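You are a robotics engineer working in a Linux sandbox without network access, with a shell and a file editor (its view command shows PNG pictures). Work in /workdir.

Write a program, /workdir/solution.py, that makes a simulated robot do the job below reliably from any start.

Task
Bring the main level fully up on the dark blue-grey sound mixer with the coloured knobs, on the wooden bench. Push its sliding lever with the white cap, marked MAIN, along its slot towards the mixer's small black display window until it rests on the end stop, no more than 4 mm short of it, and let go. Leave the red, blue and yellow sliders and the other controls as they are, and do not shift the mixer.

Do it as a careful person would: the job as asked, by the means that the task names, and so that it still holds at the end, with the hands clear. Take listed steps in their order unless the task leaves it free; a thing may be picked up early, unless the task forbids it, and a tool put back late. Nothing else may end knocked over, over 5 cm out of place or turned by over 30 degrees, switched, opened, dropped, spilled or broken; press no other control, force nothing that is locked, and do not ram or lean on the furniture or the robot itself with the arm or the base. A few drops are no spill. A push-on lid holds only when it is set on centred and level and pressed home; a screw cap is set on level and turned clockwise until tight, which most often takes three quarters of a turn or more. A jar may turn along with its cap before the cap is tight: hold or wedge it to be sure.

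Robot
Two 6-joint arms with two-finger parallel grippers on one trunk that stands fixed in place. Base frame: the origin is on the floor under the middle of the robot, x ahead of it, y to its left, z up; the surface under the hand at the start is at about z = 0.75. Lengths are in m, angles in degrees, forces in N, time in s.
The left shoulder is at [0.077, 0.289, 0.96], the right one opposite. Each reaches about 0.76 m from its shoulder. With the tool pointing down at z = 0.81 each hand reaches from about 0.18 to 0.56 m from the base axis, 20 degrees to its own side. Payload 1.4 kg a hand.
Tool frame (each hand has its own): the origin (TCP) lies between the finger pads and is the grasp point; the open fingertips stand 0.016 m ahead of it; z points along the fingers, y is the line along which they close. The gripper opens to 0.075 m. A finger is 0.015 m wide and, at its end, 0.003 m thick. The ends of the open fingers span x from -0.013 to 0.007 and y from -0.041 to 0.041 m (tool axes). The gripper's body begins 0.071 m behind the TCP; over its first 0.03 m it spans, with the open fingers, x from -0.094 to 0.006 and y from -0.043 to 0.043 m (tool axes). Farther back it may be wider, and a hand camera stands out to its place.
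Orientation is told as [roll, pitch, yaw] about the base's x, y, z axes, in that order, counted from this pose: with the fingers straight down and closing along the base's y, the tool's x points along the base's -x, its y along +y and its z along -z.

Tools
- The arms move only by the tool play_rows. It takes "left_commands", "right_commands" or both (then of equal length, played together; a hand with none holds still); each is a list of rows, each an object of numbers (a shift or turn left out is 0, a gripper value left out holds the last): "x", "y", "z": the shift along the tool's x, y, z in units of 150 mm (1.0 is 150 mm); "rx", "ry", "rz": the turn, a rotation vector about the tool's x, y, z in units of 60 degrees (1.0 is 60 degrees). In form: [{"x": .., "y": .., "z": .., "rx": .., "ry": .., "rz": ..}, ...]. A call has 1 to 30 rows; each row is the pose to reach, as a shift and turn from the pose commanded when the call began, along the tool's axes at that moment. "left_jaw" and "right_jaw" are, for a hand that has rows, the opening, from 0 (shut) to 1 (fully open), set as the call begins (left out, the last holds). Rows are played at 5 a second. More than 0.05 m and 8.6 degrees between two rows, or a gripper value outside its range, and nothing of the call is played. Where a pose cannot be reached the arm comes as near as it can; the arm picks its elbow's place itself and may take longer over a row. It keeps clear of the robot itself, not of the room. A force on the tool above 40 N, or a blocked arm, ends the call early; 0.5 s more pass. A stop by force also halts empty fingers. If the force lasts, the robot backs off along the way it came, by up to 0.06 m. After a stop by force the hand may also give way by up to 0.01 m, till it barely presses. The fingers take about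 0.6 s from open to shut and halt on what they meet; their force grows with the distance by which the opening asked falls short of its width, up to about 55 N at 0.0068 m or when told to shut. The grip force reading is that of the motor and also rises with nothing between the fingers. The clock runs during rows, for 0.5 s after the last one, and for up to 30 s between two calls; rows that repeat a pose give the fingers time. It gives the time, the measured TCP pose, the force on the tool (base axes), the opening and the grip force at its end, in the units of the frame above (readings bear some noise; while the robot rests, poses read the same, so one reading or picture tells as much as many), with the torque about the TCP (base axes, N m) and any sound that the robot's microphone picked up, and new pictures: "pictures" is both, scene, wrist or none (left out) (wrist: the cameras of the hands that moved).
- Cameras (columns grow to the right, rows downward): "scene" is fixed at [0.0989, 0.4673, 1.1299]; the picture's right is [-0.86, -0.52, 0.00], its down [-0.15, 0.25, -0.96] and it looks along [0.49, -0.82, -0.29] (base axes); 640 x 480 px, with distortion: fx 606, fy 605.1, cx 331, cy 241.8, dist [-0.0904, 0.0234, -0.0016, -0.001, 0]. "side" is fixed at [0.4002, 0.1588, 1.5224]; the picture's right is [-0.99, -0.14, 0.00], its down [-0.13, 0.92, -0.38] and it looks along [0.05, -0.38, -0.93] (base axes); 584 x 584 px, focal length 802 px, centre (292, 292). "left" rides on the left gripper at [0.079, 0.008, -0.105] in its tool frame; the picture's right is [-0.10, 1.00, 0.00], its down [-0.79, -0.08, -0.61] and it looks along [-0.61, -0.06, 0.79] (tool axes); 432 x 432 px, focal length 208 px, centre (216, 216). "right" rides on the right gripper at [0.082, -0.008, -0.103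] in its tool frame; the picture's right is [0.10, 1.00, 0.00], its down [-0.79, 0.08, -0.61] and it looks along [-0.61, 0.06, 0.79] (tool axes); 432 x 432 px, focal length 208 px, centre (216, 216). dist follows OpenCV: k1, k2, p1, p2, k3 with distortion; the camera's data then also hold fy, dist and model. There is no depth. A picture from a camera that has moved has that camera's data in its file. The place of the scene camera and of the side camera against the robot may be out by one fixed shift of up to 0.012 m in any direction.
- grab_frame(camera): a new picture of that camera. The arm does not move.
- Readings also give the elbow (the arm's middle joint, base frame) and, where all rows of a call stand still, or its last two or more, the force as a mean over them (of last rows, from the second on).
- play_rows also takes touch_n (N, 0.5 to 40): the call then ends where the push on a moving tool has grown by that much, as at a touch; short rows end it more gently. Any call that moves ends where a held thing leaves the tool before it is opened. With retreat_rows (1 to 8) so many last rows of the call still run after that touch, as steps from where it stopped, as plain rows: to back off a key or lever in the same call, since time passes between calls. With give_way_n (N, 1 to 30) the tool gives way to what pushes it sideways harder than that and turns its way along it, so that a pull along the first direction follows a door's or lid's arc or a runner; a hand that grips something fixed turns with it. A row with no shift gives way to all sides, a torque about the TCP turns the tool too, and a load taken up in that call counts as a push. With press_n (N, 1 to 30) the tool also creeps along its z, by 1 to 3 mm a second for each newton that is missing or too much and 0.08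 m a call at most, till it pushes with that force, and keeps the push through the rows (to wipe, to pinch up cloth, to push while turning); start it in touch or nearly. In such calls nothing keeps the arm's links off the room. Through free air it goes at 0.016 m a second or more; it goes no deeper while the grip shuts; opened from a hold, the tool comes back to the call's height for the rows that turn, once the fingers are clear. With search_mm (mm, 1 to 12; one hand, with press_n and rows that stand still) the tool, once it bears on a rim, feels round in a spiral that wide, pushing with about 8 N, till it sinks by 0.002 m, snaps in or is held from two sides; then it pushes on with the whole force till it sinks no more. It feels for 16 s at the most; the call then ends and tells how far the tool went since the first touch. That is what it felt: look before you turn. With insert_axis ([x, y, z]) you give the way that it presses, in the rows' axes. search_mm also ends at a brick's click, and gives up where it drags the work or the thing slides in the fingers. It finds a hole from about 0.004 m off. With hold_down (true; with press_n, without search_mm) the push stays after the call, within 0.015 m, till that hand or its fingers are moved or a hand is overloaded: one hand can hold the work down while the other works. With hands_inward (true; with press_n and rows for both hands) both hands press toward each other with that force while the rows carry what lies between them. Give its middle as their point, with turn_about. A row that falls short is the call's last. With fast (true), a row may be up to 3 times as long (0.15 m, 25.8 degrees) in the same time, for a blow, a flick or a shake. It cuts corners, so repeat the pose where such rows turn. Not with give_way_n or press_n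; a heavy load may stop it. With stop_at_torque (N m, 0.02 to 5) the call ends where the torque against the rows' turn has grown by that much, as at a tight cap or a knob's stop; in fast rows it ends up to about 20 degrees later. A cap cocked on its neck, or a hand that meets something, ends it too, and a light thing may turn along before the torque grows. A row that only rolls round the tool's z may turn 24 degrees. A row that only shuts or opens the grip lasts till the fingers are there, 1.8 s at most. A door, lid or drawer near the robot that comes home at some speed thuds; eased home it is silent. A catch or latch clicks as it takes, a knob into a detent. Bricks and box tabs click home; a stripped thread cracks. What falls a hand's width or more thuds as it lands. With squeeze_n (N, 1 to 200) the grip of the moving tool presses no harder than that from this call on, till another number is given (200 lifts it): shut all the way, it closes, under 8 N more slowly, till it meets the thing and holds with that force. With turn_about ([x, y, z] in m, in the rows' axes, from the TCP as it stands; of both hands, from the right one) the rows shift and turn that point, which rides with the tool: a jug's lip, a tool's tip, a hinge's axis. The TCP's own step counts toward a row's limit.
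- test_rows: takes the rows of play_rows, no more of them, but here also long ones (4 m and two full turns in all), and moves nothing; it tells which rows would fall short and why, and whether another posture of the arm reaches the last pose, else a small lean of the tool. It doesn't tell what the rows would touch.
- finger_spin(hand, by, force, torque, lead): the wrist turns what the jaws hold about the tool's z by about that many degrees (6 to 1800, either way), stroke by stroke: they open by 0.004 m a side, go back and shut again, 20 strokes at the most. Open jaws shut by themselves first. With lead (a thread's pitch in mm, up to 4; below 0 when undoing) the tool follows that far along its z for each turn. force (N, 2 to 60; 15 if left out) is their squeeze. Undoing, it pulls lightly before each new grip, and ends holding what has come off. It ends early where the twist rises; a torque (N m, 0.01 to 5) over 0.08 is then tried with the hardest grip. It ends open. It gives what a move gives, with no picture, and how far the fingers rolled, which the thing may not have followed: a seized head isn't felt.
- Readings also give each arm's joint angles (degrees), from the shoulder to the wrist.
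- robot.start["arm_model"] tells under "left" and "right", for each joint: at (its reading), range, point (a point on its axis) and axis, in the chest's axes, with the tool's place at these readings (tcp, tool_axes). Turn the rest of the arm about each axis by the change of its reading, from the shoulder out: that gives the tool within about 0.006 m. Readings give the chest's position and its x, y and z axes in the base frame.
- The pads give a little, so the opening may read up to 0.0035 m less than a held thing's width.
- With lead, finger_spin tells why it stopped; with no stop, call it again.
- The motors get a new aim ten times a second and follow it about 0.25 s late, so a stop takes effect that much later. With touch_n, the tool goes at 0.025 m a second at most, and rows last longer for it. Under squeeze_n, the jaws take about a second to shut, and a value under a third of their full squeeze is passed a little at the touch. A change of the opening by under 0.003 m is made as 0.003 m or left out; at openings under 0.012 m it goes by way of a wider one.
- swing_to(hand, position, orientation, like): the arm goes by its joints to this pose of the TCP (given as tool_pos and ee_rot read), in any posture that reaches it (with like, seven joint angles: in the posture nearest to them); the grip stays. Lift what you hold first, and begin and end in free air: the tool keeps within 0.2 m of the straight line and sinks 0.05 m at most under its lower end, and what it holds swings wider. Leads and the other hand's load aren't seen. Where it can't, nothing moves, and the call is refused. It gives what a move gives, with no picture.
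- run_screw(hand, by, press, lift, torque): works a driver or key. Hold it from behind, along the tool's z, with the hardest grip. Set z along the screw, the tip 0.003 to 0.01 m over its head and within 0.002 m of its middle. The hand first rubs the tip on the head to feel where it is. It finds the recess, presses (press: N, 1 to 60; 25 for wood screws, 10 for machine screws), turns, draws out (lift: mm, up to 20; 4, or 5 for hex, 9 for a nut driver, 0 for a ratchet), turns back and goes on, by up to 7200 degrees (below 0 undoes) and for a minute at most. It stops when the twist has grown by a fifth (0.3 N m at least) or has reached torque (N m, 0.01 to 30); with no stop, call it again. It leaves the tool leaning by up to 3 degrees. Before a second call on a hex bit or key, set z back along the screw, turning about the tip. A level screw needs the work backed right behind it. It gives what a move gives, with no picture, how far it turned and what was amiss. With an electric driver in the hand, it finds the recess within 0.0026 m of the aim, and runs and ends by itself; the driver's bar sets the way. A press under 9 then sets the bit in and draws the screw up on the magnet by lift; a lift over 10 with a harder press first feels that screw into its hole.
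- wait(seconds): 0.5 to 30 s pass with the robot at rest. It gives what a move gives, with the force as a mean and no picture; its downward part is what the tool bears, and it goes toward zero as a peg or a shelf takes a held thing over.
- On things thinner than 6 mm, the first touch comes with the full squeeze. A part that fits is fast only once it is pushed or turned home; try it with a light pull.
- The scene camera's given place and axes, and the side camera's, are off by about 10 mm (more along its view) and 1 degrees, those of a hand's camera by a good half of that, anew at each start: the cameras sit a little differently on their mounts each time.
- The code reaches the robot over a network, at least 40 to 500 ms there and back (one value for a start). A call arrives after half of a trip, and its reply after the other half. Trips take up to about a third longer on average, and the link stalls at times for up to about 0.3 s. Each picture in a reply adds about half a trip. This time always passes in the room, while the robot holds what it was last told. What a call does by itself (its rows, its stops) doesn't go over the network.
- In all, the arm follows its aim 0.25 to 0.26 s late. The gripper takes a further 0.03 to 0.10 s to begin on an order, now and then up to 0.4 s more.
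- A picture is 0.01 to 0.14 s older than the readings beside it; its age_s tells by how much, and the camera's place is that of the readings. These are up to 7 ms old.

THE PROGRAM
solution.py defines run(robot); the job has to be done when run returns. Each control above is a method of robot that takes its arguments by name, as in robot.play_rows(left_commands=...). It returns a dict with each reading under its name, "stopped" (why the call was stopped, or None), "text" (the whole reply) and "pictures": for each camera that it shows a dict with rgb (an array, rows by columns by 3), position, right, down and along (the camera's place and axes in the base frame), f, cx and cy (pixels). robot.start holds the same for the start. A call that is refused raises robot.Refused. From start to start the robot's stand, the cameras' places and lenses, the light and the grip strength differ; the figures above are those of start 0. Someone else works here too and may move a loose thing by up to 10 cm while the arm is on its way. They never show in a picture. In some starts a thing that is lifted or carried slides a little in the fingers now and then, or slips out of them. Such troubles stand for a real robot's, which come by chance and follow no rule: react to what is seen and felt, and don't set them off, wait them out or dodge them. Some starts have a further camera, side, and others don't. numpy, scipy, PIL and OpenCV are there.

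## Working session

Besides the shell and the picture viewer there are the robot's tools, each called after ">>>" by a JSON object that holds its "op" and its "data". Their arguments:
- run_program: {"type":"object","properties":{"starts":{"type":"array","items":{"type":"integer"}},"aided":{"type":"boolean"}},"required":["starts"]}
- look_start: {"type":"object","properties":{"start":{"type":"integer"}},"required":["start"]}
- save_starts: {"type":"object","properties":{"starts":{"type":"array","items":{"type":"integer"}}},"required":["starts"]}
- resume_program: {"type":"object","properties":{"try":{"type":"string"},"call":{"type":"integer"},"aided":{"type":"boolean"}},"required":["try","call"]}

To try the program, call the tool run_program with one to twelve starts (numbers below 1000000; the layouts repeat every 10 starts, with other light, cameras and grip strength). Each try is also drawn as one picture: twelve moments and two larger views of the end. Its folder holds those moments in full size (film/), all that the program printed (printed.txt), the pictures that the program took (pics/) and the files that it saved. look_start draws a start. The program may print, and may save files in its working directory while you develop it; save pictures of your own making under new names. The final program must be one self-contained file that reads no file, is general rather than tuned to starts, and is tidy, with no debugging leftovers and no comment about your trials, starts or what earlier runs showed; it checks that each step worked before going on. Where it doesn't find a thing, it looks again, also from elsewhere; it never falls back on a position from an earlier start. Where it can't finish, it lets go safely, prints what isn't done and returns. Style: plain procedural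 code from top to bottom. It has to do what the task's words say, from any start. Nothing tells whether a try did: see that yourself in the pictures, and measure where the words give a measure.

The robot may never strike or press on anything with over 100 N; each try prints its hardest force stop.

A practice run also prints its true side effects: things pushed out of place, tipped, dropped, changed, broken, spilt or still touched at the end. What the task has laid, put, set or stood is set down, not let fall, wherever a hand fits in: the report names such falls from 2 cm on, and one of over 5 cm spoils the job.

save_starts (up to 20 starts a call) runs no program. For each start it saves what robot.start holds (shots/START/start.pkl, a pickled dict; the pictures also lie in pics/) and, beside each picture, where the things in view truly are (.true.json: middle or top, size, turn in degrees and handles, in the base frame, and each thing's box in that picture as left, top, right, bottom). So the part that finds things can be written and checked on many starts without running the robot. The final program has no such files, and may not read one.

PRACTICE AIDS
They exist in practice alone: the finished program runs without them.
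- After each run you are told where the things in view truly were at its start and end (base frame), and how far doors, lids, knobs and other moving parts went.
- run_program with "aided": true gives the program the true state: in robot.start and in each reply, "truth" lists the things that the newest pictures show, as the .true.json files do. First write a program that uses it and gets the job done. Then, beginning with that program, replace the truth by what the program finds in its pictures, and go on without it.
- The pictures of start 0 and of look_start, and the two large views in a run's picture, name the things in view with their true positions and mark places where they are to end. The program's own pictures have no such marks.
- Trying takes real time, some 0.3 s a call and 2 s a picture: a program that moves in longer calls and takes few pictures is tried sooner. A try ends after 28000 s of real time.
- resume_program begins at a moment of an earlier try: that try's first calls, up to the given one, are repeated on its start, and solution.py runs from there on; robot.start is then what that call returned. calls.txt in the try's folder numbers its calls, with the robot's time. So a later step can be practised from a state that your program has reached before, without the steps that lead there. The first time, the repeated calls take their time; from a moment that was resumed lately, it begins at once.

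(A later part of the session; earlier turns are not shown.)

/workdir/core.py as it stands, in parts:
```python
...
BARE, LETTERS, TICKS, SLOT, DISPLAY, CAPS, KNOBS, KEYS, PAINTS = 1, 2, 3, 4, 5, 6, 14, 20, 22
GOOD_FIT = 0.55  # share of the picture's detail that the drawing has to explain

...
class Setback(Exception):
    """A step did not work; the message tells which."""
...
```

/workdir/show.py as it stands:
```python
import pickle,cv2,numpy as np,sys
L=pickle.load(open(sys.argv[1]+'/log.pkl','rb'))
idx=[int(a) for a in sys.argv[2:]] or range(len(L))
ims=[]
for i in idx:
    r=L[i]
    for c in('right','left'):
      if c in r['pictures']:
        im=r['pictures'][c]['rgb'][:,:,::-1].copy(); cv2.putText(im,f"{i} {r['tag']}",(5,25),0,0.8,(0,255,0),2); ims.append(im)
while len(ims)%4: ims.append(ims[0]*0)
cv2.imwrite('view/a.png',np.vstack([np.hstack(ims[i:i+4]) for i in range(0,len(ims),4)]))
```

>>> {"op": "run_program", "data": {"starts": [6,7,8,9,10,11]}}

```text
start 6: the program ran to its end; ended at 64 s after 35 calls; force stops 0; side effects: none; picture: runs/008_start6/film.png
truly, at the start (base frame, m): main fader middle [0.517, -0.022, 0.802], slid to 0.0 (shut 0.0, open 0.06); tape play key middle [0.513, -0.165, 0.802], slid to -0.0 (shut 0.0, open 0.004); tape rewind key middle [0.513, -0.123, 0.802], slid to -0.0 (shut 0.0, open 0.004); tape volume knob middle [0.485, -0.217, 0.779], turned to 135.0 degrees (shut 0.0, open 270.0); tape stop key middle [0.513, -0.207, 0.802], slid to -0.0 (shut 0.0, open 0.004); aux fader middle [0.517, 0.076, 0.802], slid to 0.0 (shut 0.0, open 0.06); mic fader middle [0.517, 0.122, 0.802], slid to 0.0 (shut 0.0, open 0.06); tape fader middle [0.517, 0.03, 0.802], slid to 0.0 (shut 0.0, open 0.06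); tape player lid middle [0.588, -0.165, 0.801], turned to -0.0 degrees (shut 0.0, open 90.0); low c piano key middle [0.538, -0.316, 0.78], turned to -0.0 degrees (shut 0.0, open 4.0); low d piano key middle [0.532, -0.339, 0.78], turned to -0.0 degrees (shut 0.0, open 4.0); headphone plug middle [0.52, 0.255, 0.793], turned -90.0 degrees; low c sharp piano key middle [0.566, -0.328, 0.786], turned to -0.0 degrees (shut 0.0, open 4.0); low e piano key middle [0.538, -0.363, 0.78], turned to -0.0 degrees (shut 0.0, open 4.0); tape player middle [0.622, -0.165, 0.774], turned -90.0 degrees; headphone amplifier middle [0.52, 0.262, 0.768], turned -90.0 degrees
truly, at the end (base frame, m): main fader middle [0.577, -0.022, 0.802], slid to 0.06 (shut 0.0, open 0.06); tape volume knob middle [0.485, -0.217, 0.779], turned to 135.0 degrees (shut 0.0, open 270.0); tape stop key middle [0.513, -0.207, 0.802], slid to -0.0 (shut 0.0, open 0.004); headphone plug middle [0.52, 0.255, 0.793], turned -90.0 degrees; tape play key middle [0.513, -0.165, 0.802], slid to -0.0 (shut 0.0, open 0.004); headphone amplifier middle [0.52, 0.262, 0.768], turned -90.0 degrees; tape rewind key middle [0.513, -0.123, 0.802], slid to -0.0 (shut 0.0, open 0.004); mic fader middle [0.517, 0.122, 0.802], slid to 0.0 (shut 0.0, open 0.06); low c piano key middle [0.538, -0.316, 0.78], turned to -0.0 degrees (shut 0.0, open 4.0); low d piano key middle [0.532, -0.339, 0.78], turned to -0.0 degrees (shut 0.0, open 4.0); aux fader middle [0.517, 0.076, 0.802], slid to 0.0 (shut 0.0, open 0.06); low e piano key middle [0.538, -0.363, 0.78], turned to -0.0 degrees (shut 0.0, open 4.0); low f piano key middle [0.538, -0.381, 0.78], turned to -0.0 degrees (shut 0.0, open 4.0); lid release key middle [0.572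, 0.282, 0.781], slid to -0.0 (shut 0.0, open 0.002); burn key middle [0.575, 0.232, 0.78], slid to -0.0 (shut 0.0, open 0.002); low c sharp piano key middle [0.566, -0.328, 0.786], turned to -0.0 degrees (shut 0.0, open 4.0)
truly, parts that move: main fader slides from 0 (shut) to 60 (open) mm: 0 at the start, 0 to 60 on the way, 60 at the end; tape play key slides from 0 (shut) to 4 (open) mm: -0 at the start, -0 to -0 on the way, -0 at the end; tape rewind key slides from 0 (shut) to 4 (open) mm: -0 at the start, -0 to -0 on the way, -0 at the end; tape volume knob turns from 0 (shut) to 270 (open) degrees: 135 at the start, 135 to 135 on the way, 135 at the end; tape stop key slides from 0 (shut) to 4 (open) mm: -0 at the start, -0 to -0 on the way, -0 at the end; aux fader slides from 0 (shut) to 60 (open) mm: 0 at the start, 0 to 0 on the way, 0 at the end; mic fader slides from 0 (shut) to 60 (open) mm: 0 at the start, 0 to 0 on the way, 0 at the end; tape fader slides from 0 (shut) to 60 (open) mm: 0 at the start, 0 to 0 on the way, 0 at the end
0 right tip [-108.   -47.5  154.3] q 0.88 rd-aim [-1.1 -0.1  1.1] F [-2.5, -2.7, -1.1]
Levels in mm: [-0.2 -0.9 -0.9 -0.2]
1 right tip [-93.9  -2.3  62.2] q 0.85 rd-aim [ 0.8 -0.2  4.2] F [3.3, 0.3, 0.8]
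2 right tip [-81.8  -0.   30.3] q 0.79 rd-aim [-3.5 -1.5  1.6] F [-5.7, -4.6, 0.7]
3 right tip [-53.9   0.9  18.6] q 0.77 rd-aim [-2.  -0.1  3.4] F [-3.4, -4.0, 0.8]
4 right tip [-38.1  -1.8   8.3] q 0.75 rd-aim [-2.9 -1.5  2.7] F [-4.3, -2.5, 0.8]
5 right tip [-23.5   2.1   6.9] q 0.75 rd-aim [-0.1  0.8  4.7] F [-5.7, -3.5, -0.3]
6 right tip [-14.7   0.7   2.6] q 0.74 rd-aim [-3.3  1.3  2.4] F [-6.3, -2.9, 0.9]
7 right tip [-2.7 -0.5  6.2] q 0.76 rd-aim [-2.8  0.9  3.5] F [-5.9, -3.6, 0.2]
8 right tip [ 9.9 -0.4  4.9] q 0.75 rd-aim [-2.5  0.8  3.4] F [-6.5, -4.1, 0.1]
9 right tip [21.2  0.8  5.4] q 0.72 rd-aim [-2.9  1.7  3.7] F [-6.2, -4.7, 0.4]
10 right tip [33.3 -0.1  4.4] q 0.69 rd-aim [-2.9  1.6  3.1] F [-7.9, -3.2, -0.4]
11 right tip [36.4 -0.2  4.3] q 0.69 rd-aim [-3.8  1.2  2.5] F [-6.5, -3.9, -0.7]
12 right tip [36.3 -0.7  3.4] q 0.69 rd-aim [-7.5  0.8  0.8] F [-7.8, -4.3, -0.3]
13 right tip [-105.1  -44.9  150.6] q 0.88 rd-aim [ 1.9  1.9 -2.5] F [2.7, 1.9, 0.6]
Levels in mm: [60.1 -0.8 -0.8 -0.2]
Done: MAIN stands at 60.1 of 60 mm.

start 7: the program ran to its end; ended at 60 s after 35 calls; force stops 0; side effects: none; picture: runs/008_start7/film.png
truly, at the start (base frame, m): main fader middle [0.467, 0.028, 0.802], slid to 0.0 (shut 0.0, open 0.06); tape play key middle [0.463, -0.115, 0.802], slid to -0.0 (shut 0.0, open 0.004); tape rewind key middle [0.463, -0.073, 0.802], slid to -0.0 (shut 0.0, open 0.004); tape stop key middle [0.463, -0.157, 0.802], slid to -0.0 (shut 0.0, open 0.004); tape volume knob middle [0.435, -0.167, 0.779], turned to 135.0 degrees (shut 0.0, open 270.0); mic fader middle [0.467, 0.172, 0.802], slid to 0.0 (shut 0.0, open 0.06); aux fader middle [0.467, 0.126, 0.802], slid to 0.0 (shut 0.0, open 0.06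); tape fader middle [0.467, 0.08, 0.802], slid to 0.0 (shut 0.0, open 0.06); tape player lid middle [0.538, -0.115, 0.801], turned to -0.0 degrees (shut 0.0, open 90.0); headphone plug middle [0.47, 0.305, 0.793], turned -90.0 degrees; low c piano key middle [0.488, -0.266, 0.78], turned to -0.0 degrees (shut 0.0, open 4.0); low d piano key middle [0.482, -0.289, 0.78], turned to -0.0 degrees (shut 0.0, open 4.0); headphone amplifier middle [0.47, 0.312, 0.768], turned -90.0 degrees; low c sharp piano key middle [0.516, -0.278, 0.786], turned to -0.0 degrees (shut 0.0, open 4.0); tape player middle [0.572, -0.115, 0.774], turned -90.0 degrees; mic mute key middle [0.557, 0.172, 0.797], slid to -0.0 (shut 0.0, open 0.002)
truly, at the end (base frame, m): main fader middle [0.527, 0.028, 0.802], slid to 0.06 (shut 0.0, open 0.06); tape volume knob middle [0.435, -0.167, 0.779], turned to 135.0 degrees (shut 0.0, open 270.0); tape stop key middle [0.463, -0.157, 0.802], slid to -0.0 (shut 0.0, open 0.004); mic fader middle [0.467, 0.172, 0.802], slid to 0.0 (shut 0.0, open 0.06); tape play key middle [0.463, -0.115, 0.802], slid to -0.0 (shut 0.0, open 0.004); aux fader middle [0.467, 0.126, 0.802], slid to 0.0 (shut 0.0, open 0.06); low d piano key middle [0.482, -0.289, 0.78], turned to -0.0 degrees (shut 0.0, open 4.0); headphone amplifier middle [0.47, 0.312, 0.768], turned -90.0 degrees; low c piano key middle [0.488, -0.266, 0.78], turned to -0.0 degrees (shut 0.0, open 4.0); low e piano key middle [0.488, -0.313, 0.78], turned to -0.0 degrees (shut 0.0, open 4.0); low f piano key middle [0.488, -0.331, 0.78], turned to -0.0 degrees (shut 0.0, open 4.0); low g piano key middle [0.482, -0.355, 0.78], turned to -0.0 degrees (shut 0.0, open 4.0); tape rewind key middle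 [0.463, -0.073, 0.802], slid to -0.0 (shut 0.0, open 0.004); tape fader middle [0.467, 0.08, 0.802], slid to 0.0 (shut 0.0, open 0.06); low c sharp piano key middle [0.516, -0.278, 0.786], turned to -0.0 degrees (shut 0.0, open 4.0); low d sharp piano key middle [0.516, -0.3, 0.786], turned to -0.0 degrees (shut 0.0, open 4.0)
truly, parts that move: main fader slides from 0 (shut) to 60 (open) mm: 0 at the start, 0 to 60 on the way, 60 at the end; tape play key slides from 0 (shut) to 4 (open) mm: -0 at the start, -0 to -0 on the way, -0 at the end; tape rewind key slides from 0 (shut) to 4 (open) mm: -0 at the start, -0 to -0 on the way, -0 at the end; tape stop key slides from 0 (shut) to 4 (open) mm: -0 at the start, -0 to -0 on the way, -0 at the end; tape volume knob turns from 0 (shut) to 270 (open) degrees: 135 at the start, 135 to 135 on the way, 135 at the end; mic fader slides from 0 (shut) to 60 (open) mm: 0 at the start, 0 to 0 on the way, 0 at the end; aux fader slides from 0 (shut) to 60 (open) mm: 0 at the start, 0 to 0 on the way, 0 at the end; tape fader slides from 0 (shut) to 60 (open) mm: 0 at the start, 0 to 0 on the way, 0 at the end
0 right tip [-58.4 -90.9 158.7] q 0.90 rd-aim [-1.3 -1.7  0.9] F [0.9, 0.1, 0.9]
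Levels in mm: [-0.1 -0.8 -0.8 -0.3]
1 right tip [-94.8  -1.3  56.6] q 0.90 rd-aim [-2.  -3.6 -0. ] F [-2.0, -2.8, -0.6]
2 right tip [-77.6   3.   34.4] q 0.87 rd-aim [-3.2 -1.2  2.1] F [-2.7, -2.8, 0.6]
3 right tip [-55.1  -2.   18.3] q 0.84 rd-aim [-2.3 -1.5  3.1] F [-1.1, -2.4, 1.0]
4 right tip [-37.8  -0.4   9.6] q 0.82 rd-aim [-2.9 -1.3  4. ] F [-4.8, -4.2, 0.8]
5 right tip [-23.8   1.3   5.7] q 0.80 rd-aim [-1.1  0.5  4.4] F [-4.4, -3.1, 0.9]
6 right tip [-15.1   0.6   3.2] q 0.80 rd-aim [-3.8  1.6  2.5] F [-4.7, -3.3, 0.0]
7 right tip [-3.1 -1.2  5.5] q 0.79 rd-aim [-4.1  0.7  3.4] F [-4.2, -2.9, -0.1]
8 right tip [8.8 0.  5.1] q 0.78 rd-aim [-4.2  1.8  2.9] F [-8.8, -7.4, 2.2]
9 right tip [21.1 -0.2  5.3] q 0.77 rd-aim [-3.9  1.7  3.6] F [-5.2, -4.8, -0.8]
10 right tip [32.9 -0.8  5. ] q 0.76 rd-aim [-4.   1.7  3.6] F [-5.2, -5.2, -0.4]
11 right tip [36.8 -0.1  4.6] q 0.74 rd-aim [-4.2  1.7  3.3] F [-6.3, -4.9, 1.0]
12 right tip [36.8 -0.4  3. ] q 0.74 rd-aim [-7.9  1.5  1.3] F [-7.4, -4.5, 0.3]
13 right tip [-55.1 -84.3 155.6] q 0.90 rd-aim [ 2.9  2.9 -1.7] F [2.1, 2.7, 1.5]
Levels in mm: [60.1 -0.8 -0.6 -0.4]
Done: MAIN stands at 60.1 of 60 mm.

start 8: the program ran to its end; ended at 74 s after 35 calls; force stops 0; side effects: none; picture: runs/008_start8/film.png
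truly, at the start (base frame, m): main fader middle [0.467, -0.022, 0.802], slid to 0.0 (shut 0.0, open 0.06); tape play key middle [0.463, -0.165, 0.802], slid to -0.0 (shut 0.0, open 0.004); tape stop key middle [0.463, -0.207, 0.802], slid to -0.0 (shut 0.0, open 0.004); tape rewind key middle [0.463, -0.123, 0.802], slid to -0.0 (shut 0.0, open 0.004); tape volume knob middle [0.435, -0.217, 0.779], turned to 135.0 degrees (shut 0.0, open 270.0); tape player lid middle [0.538, -0.165, 0.801], turned to -0.0 degrees (shut 0.0, open 90.0); low c piano key middle [0.488, -0.316, 0.78], turned to -0.0 degrees (shut 0.0, open 4.0); tape player middle [0.572, -0.165, 0.774], turned -90.0 degrees; low d piano key middle [0.482, -0.339, 0.78], turned to -0.0 degrees (shut 0.0, open 4.0); low c sharp piano key middle [0.516, -0.328, 0.786], turned to -0.0 degrees (shut 0.0, open 4.0); mic fader middle [0.467, 0.122, 0.802], slid to 0.0 (shut 0.0, open 0.06); tape fader middle [0.467, 0.03, 0.802], slid to 0.0 (shut 0.0, open 0.06); aux fader middle [0.467, 0.076, 0.802], slid to 0.0 (shut 0.0, open 0.06); low e piano key middle [0.488, -0.363, 0.78], turned to -0.0 degrees (shut 0.0, open 4.0); low d sharp piano key middle [0.516, -0.35, 0.786], turned to -0.0 degrees (shut 0.0, open 4.0); low f piano key middle [0.488, -0.381, 0.78], turned to -0.0 degrees (shut 0.0, open 4.0)
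truly, at the end (base frame, m): main fader middle [0.527, -0.022, 0.802], slid to 0.06 (shut 0.0, open 0.06); tape volume knob middle [0.435, -0.217, 0.779], turned to 135.0 degrees (shut 0.0, open 270.0); tape stop key middle [0.463, -0.207, 0.802], slid to -0.0 (shut 0.0, open 0.004); headphone plug middle [0.47, 0.255, 0.793], turned -90.0 degrees; tape play key middle [0.463, -0.165, 0.802], slid to -0.0 (shut 0.0, open 0.004); headphone amplifier middle [0.47, 0.262, 0.768], turned -90.0 degrees; tape rewind key middle [0.463, -0.123, 0.802], slid to -0.0 (shut 0.0, open 0.004); mic fader middle [0.467, 0.122, 0.802], slid to 0.0 (shut 0.0, open 0.06); low c piano key middle [0.488, -0.316, 0.78], turned to -0.0 degrees (shut 0.0, open 4.0); low d piano key middle [0.482, -0.339, 0.78], turned to -0.0 degrees (shut 0.0, open 4.0); aux fader middle [0.467, 0.076, 0.802], slid to 0.0 (shut 0.0, open 0.06); low e piano key middle [0.488, -0.363, 0.78], turned to -0.0 degrees (shut 0.0, open 4.0); burn key middle [0.525, 0.232, 0.78], slid to -0.0 (shut 0.0, open 0.002); lid release key middle [0.522, 0.282, 0.781], slid to -0.0 (shut 0.0, open 0.002); low c sharp piano key middle [0.516, -0.328, 0.786], turned to -0.0 degrees (shut 0.0, open 4.0); low f piano key middle [0.488, -0.381, 0.78], turned to -0.0 degrees (shut 0.0, open 4.0)
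truly, parts that move: main fader slides from 0 (shut) to 60 (open) mm: 0 at the start, 0 to 60 on the way, 60 at the end; tape play key slides from 0 (shut) to 4 (open) mm: -0 at the start, -0 to -0 on the way, -0 at the end; tape stop key slides from 0 (shut) to 4 (open) mm: -0 at the start, -0 to -0 on the way, -0 at the end; tape rewind key slides from 0 (shut) to 4 (open) mm: -0 at the start, -0 to -0 on the way, -0 at the end; tape volume knob turns from 0 (shut) to 270 (open) degrees: 135 at the start, 135 to 135 on the way, 135 at the end; tape player lid turns from 0 (shut) to 90 (open) degrees: -0 at the start, -0 to -0 on the way, -0 at the end; low c piano key turns from 0 (shut) to 4 (open) degrees: -0 at the start, -0 to -0 on the way, -0 at the end; low d piano key turns from 0 (shut) to 4 (open) degrees: -0 at the start, -0 to -0 on the way, -0 at the end
0 right tip [-63.3 -36.8 162.3] q 0.88 rd-aim [-3.4 -2.6  0. ] F [-3.5, -2.5, -2.1]
Levels in mm: [ 0.1 -0.4 -1.2 -0.7]
1 right tip [-94.8   3.   64.2] q 0.87 rd-aim [0.9 0.5 5.3] F [0.0, -2.0, 2.1]
2 right tip [-76.6   2.2  32.5] q 0.81 rd-aim [-0.1  1.   5.4] F [-2.0, -1.7, 2.0]
3 right tip [-58.3  -2.5  13.6] q 0.76 rd-aim [-2.6 -1.1  2. ] F [-2.3, -2.1, 0.7]
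4 right tip [-34.7   3.    9.4] q 0.77 rd-aim [-0.6  1.3  2.4] F [-1.0, 0.3, -0.7]
5 right tip [-23.6  -2.    5. ] q 0.74 rd-aim [-1.5 -0.2  2.5] F [-5.0, -6.1, -0.2]
6 right tip [-14.6   1.8   4.8] q 0.73 rd-aim [-4.4  0.9  2.4] F [-3.9, -2.9, -0.2]
7 right tip [-1.8 -0.2  4.5] q 0.73 rd-aim [-3.7  0.8  2. ] F [-5.2, -3.1, 0.9]
8 right tip [10.   0.7  4.8] q 0.76 rd-aim [-4.   1.2  1.9] F [-4.6, -2.5, -0.1]
9 right tip [22.1 -0.7  5.2] q 0.75 rd-aim [-4.   0.4  1.9] F [-5.2, -2.1, 0.6]
10 right tip [34.3  0.4  5.1] q 0.74 rd-aim [-3.7  0.8  1.9] F [-5.2, -3.0, 0.9]
11 right tip [36.3  0.8  4.8] q 0.75 rd-aim [-5.8  1.6  1.8] F [-5.8, -2.4, 0.1]
12 right tip [36.3 -0.2  2. ] q 0.75 rd-aim [-9.3  1.2 -1. ] F [-7.3, -3.8, 0.5]
13 right tip [-57.  -31.7 160.5] q 0.87 rd-aim [ 2.8  2.3 -1.3] F [4.0, 1.6, 0.0]
Levels in mm: [59.9 -0.9 -1.3 -0.7]
Done: MAIN stands at 59.9 of 60 mm.

start 9: the program ran to its end; ended at 62 s after 35 calls; force stops 0; side effects: none; picture: runs/008_start9/film.png
truly, at the start (base frame, m): main fader middle [0.517, -0.022, 0.802], slid to 0.0 (shut 0.0, open 0.06); tape rewind key middle [0.513, -0.123, 0.802], slid to -0.0 (shut 0.0, open 0.004); tape play key middle [0.513, -0.165, 0.802], slid to -0.0 (shut 0.0, open 0.004); headphone plug middle [0.52, 0.255, 0.793], turned -90.0 degrees; mic fader middle [0.517, 0.122, 0.802], slid to 0.0 (shut 0.0, open 0.06); tape stop key middle [0.513, -0.207, 0.802], slid to -0.0 (shut 0.0, open 0.004); headphone amplifier middle [0.52, 0.262, 0.768], turned -90.0 degrees; aux fader middle [0.517, 0.076, 0.802], slid to 0.0 (shut 0.0, open 0.06); burn key middle [0.575, 0.232, 0.78], slid to -0.0 (shut 0.0, open 0.002); tape fader middle [0.517, 0.03, 0.802], slid to 0.0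 (shut 0.0, open 0.06); lid release key middle [0.572, 0.282, 0.781], slid to -0.0 (shut 0.0, open 0.002); tape player lid middle [0.588, -0.165, 0.801], turned to -0.0 degrees (shut 0.0, open 90.0); mic mute key middle [0.607, 0.122, 0.797], slid to -0.0 (shut 0.0, open 0.002); headphone cord middle [0.612, 0.191, 0.777]; low c piano key middle [0.538, -0.316, 0.78], turned to -0.0 degrees (shut 0.0, open 4.0); aux mute key middle [0.607, 0.076, 0.797], slid to -0.0 (shut 0.0, open 0.002)
truly, at the end (base frame, m): main fader middle [0.577, -0.022, 0.802], slid to 0.06 (shut 0.0, open 0.06); tape stop key middle [0.513, -0.207, 0.802], slid to -0.0 (shut 0.0, open 0.004); headphone plug middle [0.52, 0.255, 0.793], turned -90.0 degrees; tape play key middle [0.513, -0.165, 0.802], slid to -0.0 (shut 0.0, open 0.004); headphone amplifier middle [0.52, 0.262, 0.768], turned -90.0 degrees; tape rewind key middle [0.513, -0.123, 0.802], slid to -0.0 (shut 0.0, open 0.004); mic fader middle [0.517, 0.122, 0.802], slid to 0.0 (shut 0.0, open 0.06); low c piano key middle [0.538, -0.316, 0.78], turned to -0.0 degrees (shut 0.0, open 4.0); low d piano key middle [0.532, -0.339, 0.78], turned to -0.0 degrees (shut 0.0, open 4.0); aux fader middle [0.517, 0.076, 0.802], slid to 0.0 (shut 0.0, open 0.06); low e piano key middle [0.538, -0.363, 0.78], turned to -0.0 degrees (shut 0.0, open 4.0); low f piano key middle [0.538, -0.381, 0.78], turned to -0.0 degrees (shut 0.0, open 4.0); lid release key middle [0.572, 0.282, 0.781], slid to -0.0 (shut 0.0, open 0.002); burn key middle [0.575, 0.232, 0.78], slid to -0.0 (shut 0.0, open 0.002); low c sharp piano key middle [0.566, -0.328, 0.786], turned to -0.0 degrees (shut 0.0, open 4.0); low g piano key middle [0.532, -0.405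, 0.78], turned to -0.0 degrees (shut 0.0, open 4.0)
truly, parts that move: main fader slides from 0 (shut) to 60 (open) mm: 0 at the start, 0 to 60 on the way, 60 at the end; tape rewind key slides from 0 (shut) to 4 (open) mm: -0 at the start, -0 to -0 on the way, -0 at the end; tape play key slides from 0 (shut) to 4 (open) mm: -0 at the start, -0 to -0 on the way, -0 at the end; mic fader slides from 0 (shut) to 60 (open) mm: 0 at the start, 0 to 0 on the way, 0 at the end; tape stop key slides from 0 (shut) to 4 (open) mm: -0 at the start, -0 to -0 on the way, -0 at the end; aux fader slides from 0 (shut) to 60 (open) mm: 0 at the start, 0 to 0 on the way, 0 at the end; burn key slides from 0 (shut) to 2 (open) mm: -0 at the start, -0 to -0 on the way, -0 at the end; tape fader slides from 0 (shut) to 60 (open) mm: 0 at the start, 0 to 0 on the way, 0 at the end
0 right tip [-108.4  -50.6  153.7] q 0.87 rd-aim [-1.4 -2.8  0.4] F [-4.6, -5.0, -2.6]
Levels in mm: [-0.6 -0.4 -0.6 -0.1]
1 right tip [-95.3  -0.3  61.3] q 0.84 rd-aim [-1.4 -1.3  2. ] F [-4.5, -5.3, 1.0]
2 right tip [-78.4   2.   33.8] q 0.76 rd-aim [-2.9 -0.8  3.2] F [-4.2, -2.4, 0.8]
3 right tip [-58.   -0.4  17.4] q 0.68 rd-aim [-3.6 -0.4  3. ] F [-5.8, -3.4, 0.5]
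4 right tip [-35.7   0.9   9.8] q 0.67 rd-aim [-1.5  1.   4.4] F [-4.4, -3.6, 0.9]
5 right tip [-23.5  -0.2   4. ] q 0.64 rd-aim [-1.7  1.4  3.2] F [-5.0, -2.8, 1.1]
6 right tip [-14.1  -0.    3.9] q 0.66 rd-aim [-4.   1.3  2.5] F [-7.0, -3.4, 0.3]
7 right tip [-2.1 -0.8  5.7] q 0.68 rd-aim [-3.5  0.8  3.2] F [-5.7, -3.2, -0.1]
8 right tip [10.  -0.1  4.4] q 0.67 rd-aim [-3.6  1.2  3.1] F [-6.6, -4.0, -0.1]
9 right tip [21.7  0.8  5.3] q 0.70 rd-aim [-3.6  2.4  3.3] F [-6.9, -4.4, 0.3]
10 right tip [34.1 -0.5  5.3] q 0.71 rd-aim [-3.   2.3  3.5] F [-7.4, -4.5, 0.1]
11 right tip [36.1 -0.7  4.3] q 0.71 rd-aim [-4.8  1.5  2.8] F [-7.7, -4.0, -0.4]
12 right tip [36.1 -0.7  4. ] q 0.71 rd-aim [-8.4  1.   1.7] F [-9.0, -4.4, -0.2]
13 right tip [-105.1  -45.3  149.5] q 0.87 rd-aim [ 2.1  1.7 -2.9] F [4.0, 2.2, 0.7]
Levels in mm: [59.2 -1.5 -0.5  0.3]
Done: MAIN stands at 59.2 of 60 mm.

start 10: the program ran to its end; ended at 57 s after 35 calls; force stops 0; side effects: none; picture: runs/008_start10/film.png
truly, at the start (base frame, m): main fader middle [0.517, -0.022, 0.802], slid to 0.0 (shut 0.0, open 0.06); tape volume knob middle [0.485, -0.217, 0.779], turned to 135.0 degrees (shut 0.0, open 270.0); tape stop key middle [0.513, -0.207, 0.802], slid to -0.0 (shut 0.0, open 0.004); tape play key middle [0.513, -0.165, 0.802], slid to -0.0 (shut 0.0, open 0.004); tape rewind key middle [0.513, -0.123, 0.802], slid to -0.0 (shut 0.0, open 0.004); low c piano key middle [0.538, -0.316, 0.78], turned to -0.0 degrees (shut 0.0, open 4.0); tape player lid middle [0.588, -0.165, 0.801], turned to -0.0 degrees (shut 0.0, open 90.0); low d piano key middle [0.532, -0.339, 0.78], turned to -0.0 degrees (shut 0.0, open 4.0); low c sharp piano key middle [0.566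, -0.328, 0.786], turned to -0.0 degrees (shut 0.0, open 4.0); low e piano key middle [0.538, -0.363, 0.78], turned to -0.0 degrees (shut 0.0, open 4.0); low d sharp piano key middle [0.566, -0.35, 0.786], turned to -0.0 degrees (shut 0.0, open 4.0); low f piano key middle [0.538, -0.381, 0.78], turned to -0.0 degrees (shut 0.0, open 4.0); tape fader middle [0.517, 0.03, 0.802], slid to 0.0 (shut 0.0, open 0.06); tape player middle [0.622, -0.165, 0.774], turned -90.0 degrees; low g piano key middle [0.532, -0.405, 0.78], turned to -0.0 degrees (shut 0.0, open 4.0); aux fader middle [0.517, 0.076, 0.802], slid to 0.0 (shut 0.0, open 0.06)
truly, at the end (base frame, m): main fader middle [0.577, -0.022, 0.802], slid to 0.06 (shut 0.0, open 0.06); tape volume knob middle [0.485, -0.217, 0.779], turned to 135.0 degrees (shut 0.0, open 270.0); tape stop key middle [0.513, -0.207, 0.802], slid to -0.0 (shut 0.0, open 0.004); tape play key middle [0.513, -0.165, 0.802], slid to -0.0 (shut 0.0, open 0.004); headphone plug middle [0.52, 0.255, 0.793], turned -90.0 degrees; tape rewind key middle [0.513, -0.123, 0.802], slid to -0.0 (shut 0.0, open 0.004); headphone amplifier middle [0.52, 0.262, 0.768], turned -90.0 degrees; mic fader middle [0.517, 0.122, 0.802], slid to 0.0 (shut 0.0, open 0.06); low c piano key middle [0.538, -0.316, 0.78], turned to -0.0 degrees (shut 0.0, open 4.0); low d piano key middle [0.532, -0.339, 0.78], turned to -0.0 degrees (shut 0.0, open 4.0); aux fader middle [0.517, 0.076, 0.802], slid to 0.0 (shut 0.0, open 0.06); low e piano key middle [0.538, -0.363, 0.78], turned to -0.0 degrees (shut 0.0, open 4.0); low f piano key middle [0.538, -0.381, 0.78], turned to -0.0 degrees (shut 0.0, open 4.0); low c sharp piano key middle [0.566, -0.328, 0.786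], turned to -0.0 degrees (shut 0.0, open 4.0); burn key middle [0.575, 0.232, 0.78], slid to -0.0 (shut 0.0, open 0.002); low g piano key middle [0.532, -0.405, 0.78], turned to -0.0 degrees (shut 0.0, open 4.0)
truly, parts that move: main fader slides from 0 (shut) to 60 (open) mm: 0 at the start, 0 to 60 on the way, 60 at the end; tape volume knob turns from 0 (shut) to 270 (open) degrees: 135 at the start, 135 to 135 on the way, 135 at the end; tape stop key slides from 0 (shut) to 4 (open) mm: -0 at the start, -0 to -0 on the way, -0 at the end; tape play key slides from 0 (shut) to 4 (open) mm: -0 at the start, -0 to -0 on the way, -0 at the end; tape rewind key slides from 0 (shut) to 4 (open) mm: -0 at the start, -0 to -0 on the way, -0 at the end; low c piano key turns from 0 (shut) to 4 (open) degrees: -0 at the start, -0 to -0 on the way, -0 at the end; tape player lid turns from 0 (shut) to 90 (open) degrees: -0 at the start, -0 to -0 on the way, -0 at the end; low d piano key turns from 0 (shut) to 4 (open) degrees: -0 at the start, -0 to -0 on the way, -0 at the end
0 right tip [-108.5  -38.9  165.1] q 0.87 rd-aim [-1.7 -3.3  1.6] F [-3.8, -3.0, -1.0]
Levels in mm: [-0.1 -0.5 -1.3 -0.2]
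1 right tip [-93.3   3.9  63.3] q 0.84 rd-aim [1.6 0.9 6.4] F [0.5, -1.0, 1.9]
2 right tip [-78.2   3.7  33. ] q 0.79 rd-aim [0.8 3.2 6.5] F [0.3, 0.0, 2.9]
3 right tip [-61.7  -5.1  12.9] q 0.65 rd-aim [-4.4 -1.2  2.2] F [-4.1, -2.2, 1.5]
4 right tip [-32.9   3.3  10.6] q 0.70 rd-aim [-1.1  2.1  4.4] F [-4.2, -3.6, 0.0]
5 right tip [-21.4  -0.6   4.9] q 0.67 rd-aim [-1.1  1.9  3.3] F [-5.1, -3.2, 0.2]
6 right tip [-11.7  -0.2   3.8] q 0.69 rd-aim [-3.3  1.6  2.5] F [-6.1, -3.6, 0.1]
7 right tip [-0.2 -0.2  4.5] q 0.70 rd-aim [-3.7  1.7  1.7] F [-7.3, -4.5, 0.2]
8 right tip [10.5  0.3  6.3] q 0.72 rd-aim [-5.   2.3  3.1] F [-6.4, -3.5, -0.3]
9 right tip [23.5 -1.   4.3] q 0.71 rd-aim [-4.   1.6  2.7] F [-6.1, -3.8, -0.1]
10 right tip [35.8  1.1  5.8] q 0.72 rd-aim [-3.8  2.8  3.7] F [-6.8, -3.3, 0.5]
11 right tip [36.9  0.2  3.6] q 0.71 rd-aim [-6.6  3.   2.3] F [-7.1, -3.5, 0.6]
12 right tip [36.8 -1.   1.9] q 0.72 rd-aim [-9.9  2.1 -0.6] F [-8.6, -4.2, -0.8]
13 right tip [-104.5  -33.2  160.3] q 0.87 rd-aim [ 2.3  1.7 -2.4] F [2.2, 0.9, 0.5]
Levels in mm: [59.7 -1.2 -1.4 -0.4]
Done: MAIN stands at 59.7 of 60 mm.

start 11: the program ran to its end; ended at 61 s after 35 calls; force stops 0; side effects: none; picture: runs/008_start11/film.png
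truly, at the start (base frame, m): main fader middle [0.467, 0.028, 0.802], slid to 0.0 (shut 0.0, open 0.06); tape play key middle [0.463, -0.115, 0.802], slid to -0.0 (shut 0.0, open 0.004); tape stop key middle [0.463, -0.157, 0.802], slid to -0.0 (shut 0.0, open 0.004); tape rewind key middle [0.463, -0.073, 0.802], slid to -0.0 (shut 0.0, open 0.004); tape volume knob middle [0.435, -0.167, 0.779], turned to 135.0 degrees (shut 0.0, open 270.0); aux fader middle [0.467, 0.126, 0.802], slid to 0.0 (shut 0.0, open 0.06); mic fader middle [0.467, 0.172, 0.802], slid to 0.0 (shut 0.0, open 0.06); tape fader middle [0.467, 0.08, 0.802], slid to 0.0 (shut 0.0, open 0.06); tape player lid middle [0.538, -0.115, 0.801], turned to -0.0 degrees (shut 0.0, open 90.0); low c piano key middle [0.488, -0.266, 0.78], turned to -0.0 degrees (shut 0.0, open 4.0); headphone plug middle [0.47, 0.305, 0.793], turned -90.0 degrees; low d piano key middle [0.482, -0.289, 0.78], turned to -0.0 degrees (shut 0.0, open 4.0); low c sharp piano key middle [0.516, -0.278, 0.786], turned to -0.0 degrees (shut 0.0, open 4.0); aux mute key middle [0.557, 0.126, 0.797], slid to -0.0 (shut 0.0, open 0.002); mic mute key middle [0.557, 0.172, 0.797], slid to -0.0 (shut 0.0, open 0.002); tape player middle [0.572, -0.115, 0.774], turned -90.0 degrees
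truly, at the end (base frame, m): main fader middle [0.527, 0.028, 0.802], slid to 0.06 (shut 0.0, open 0.06); tape volume knob middle [0.435, -0.167, 0.779], turned to 135.0 degrees (shut 0.0, open 270.0); tape stop key middle [0.463, -0.157, 0.802], slid to -0.0 (shut 0.0, open 0.004); mic fader middle [0.467, 0.172, 0.802], slid to 0.0 (shut 0.0, open 0.06); headphone plug middle [0.47, 0.305, 0.793], turned -90.0 degrees; low d piano key middle [0.482, -0.289, 0.78], turned to -0.0 degrees (shut 0.0, open 4.0); tape play key middle [0.463, -0.115, 0.802], slid to -0.0 (shut 0.0, open 0.004); aux fader middle [0.467, 0.126, 0.802], slid to 0.0 (shut 0.0, open 0.06); headphone amplifier middle [0.47, 0.312, 0.768], turned -90.0 degrees; low c piano key middle [0.488, -0.266, 0.78], turned to -0.0 degrees (shut 0.0, open 4.0); low e piano key middle [0.488, -0.313, 0.78], turned to -0.0 degrees (shut 0.0, open 4.0); low f piano key middle [0.488, -0.331, 0.78], turned to -0.0 degrees (shut 0.0, open 4.0); low g piano key middle [0.482, -0.355, 0.78], turned to -0.0 degrees (shut 0.0, open 4.0); tape rewind key middle [0.463, -0.073, 0.802], slid to -0.0 (shut 0.0, open 0.004); tape fader middle [0.467, 0.08, 0.802], slid to 0.0 (shut 0.0, open 0.06); low c sharp piano key middle [0.516, -0.278, 0.786], turned to -0.0 degrees (shut 0.0, open 4.0)
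truly, parts that move: main fader slides from 0 (shut) to 60 (open) mm: 0 at the start, 0 to 60 on the way, 60 at the end; tape play key slides from 0 (shut) to 4 (open) mm: -0 at the start, -0 to -0 on the way, -0 at the end; tape stop key slides from 0 (shut) to 4 (open) mm: -0 at the start, -0 to -0 on the way, -0 at the end; tape rewind key slides from 0 (shut) to 4 (open) mm: -0 at the start, -0 to -0 on the way, -0 at the end; tape volume knob turns from 0 (shut) to 270 (open) degrees: 135 at the start, 135 to 135 on the way, 135 at the end; aux fader slides from 0 (shut) to 60 (open) mm: 0 at the start, 0 to 0 on the way, 0 at the end; mic fader slides from 0 (shut) to 60 (open) mm: 0 at the start, 0 to 0 on the way, 0 at the end; tape fader slides from 0 (shut) to 60 (open) mm: 0 at the start, 0 to 0 on the way, 0 at the end
0 right tip [-57.  -97.  154.9] q 0.88 rd-aim [-0.5 -1.6  0.7] F [0.2, -0.7, 0.4]
Levels in mm: [-0.3 -0.6 -0.5 -0.2]
1 right tip [-100.4   -4.7   57.9] q 0.87 rd-aim [-3.1 -3.1  0.8] F [-1.4, -2.5, -0.7]
2 right tip [-77.3   3.1  33.5] q 0.84 rd-aim [-3.  -2.1  2.1] F [-3.3, -3.3, 0.4]
3 right tip [-56.2   0.9  18.1] q 0.81 rd-aim [-2.9 -1.6  2.9] F [-3.9, -3.7, 0.3]
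4 right tip [-37.8   1.    8.4] q 0.78 rd-aim [-3.  -1.   2.6] F [-4.1, -3.7, 0.2]
5 right tip [-23.2   3.3   6.3] q 0.78 rd-aim [-0.8  1.5  3.8] F [-4.2, -4.6, -0.3]
6 right tip [-14.5   0.1   4.2] q 0.76 rd-aim [-3.2  1.5  3.1] F [-3.1, -2.4, 1.3]
7 right tip [-2.8 -0.2  4.4] q 0.78 rd-aim [-3.4  0.8  2.7] F [-4.3, -4.8, 0.0]
8 right tip [8.8 1.3 5.7] q 0.77 rd-aim [-3.7  1.9  3.3] F [-5.7, -4.1, 0.2]
9 right tip [20.9 -0.1  4.9] q 0.77 rd-aim [-3.4  1.4  3.2] F [-5.8, -4.7, 0.2]
10 right tip [32.8  0.8  5. ] q 0.75 rd-aim [-3.1  1.4  3.4] F [-5.4, -2.3, -0.6]
11 right tip [36.2  0.2  5.5] q 0.74 rd-aim [-4.   1.9  3.9] F [-6.9, -5.6, 0.3]
12 right tip [36.   0.4  3.5] q 0.74 rd-aim [-7.8  2.3  2.2] F [-7.3, -5.4, 0.9]
13 right tip [-54.6 -90.9 149.7] q 0.88 rd-aim [ 3.   2.  -3.1] F [3.1, 4.2, 0.8]
Levels in mm: [60.2 -0.8 -0.7 -0.3]
Done: MAIN stands at 60.2 of 60 mm.
```

```bash
cd /workdir && sed -i 's/^GOOD_FIT = 0.55/GOOD_FIT = 0.48/' core.py && cat > exp2.txt <<'E'

_sal=shift_and_look
N=[0]
def shift_and_look(robot,hand,before,step):
    N[0]+=1
    if N[0] in (8,15): raise Setback('injected')
    return _sal(robot,hand,before,step)
E
cat core.py devhook.txt exp2.txt > solution.py; python -c "import solution"; python show.py runs/008_start9 0 1 2 3 4 5 8 12
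```

```text
(no output)
```

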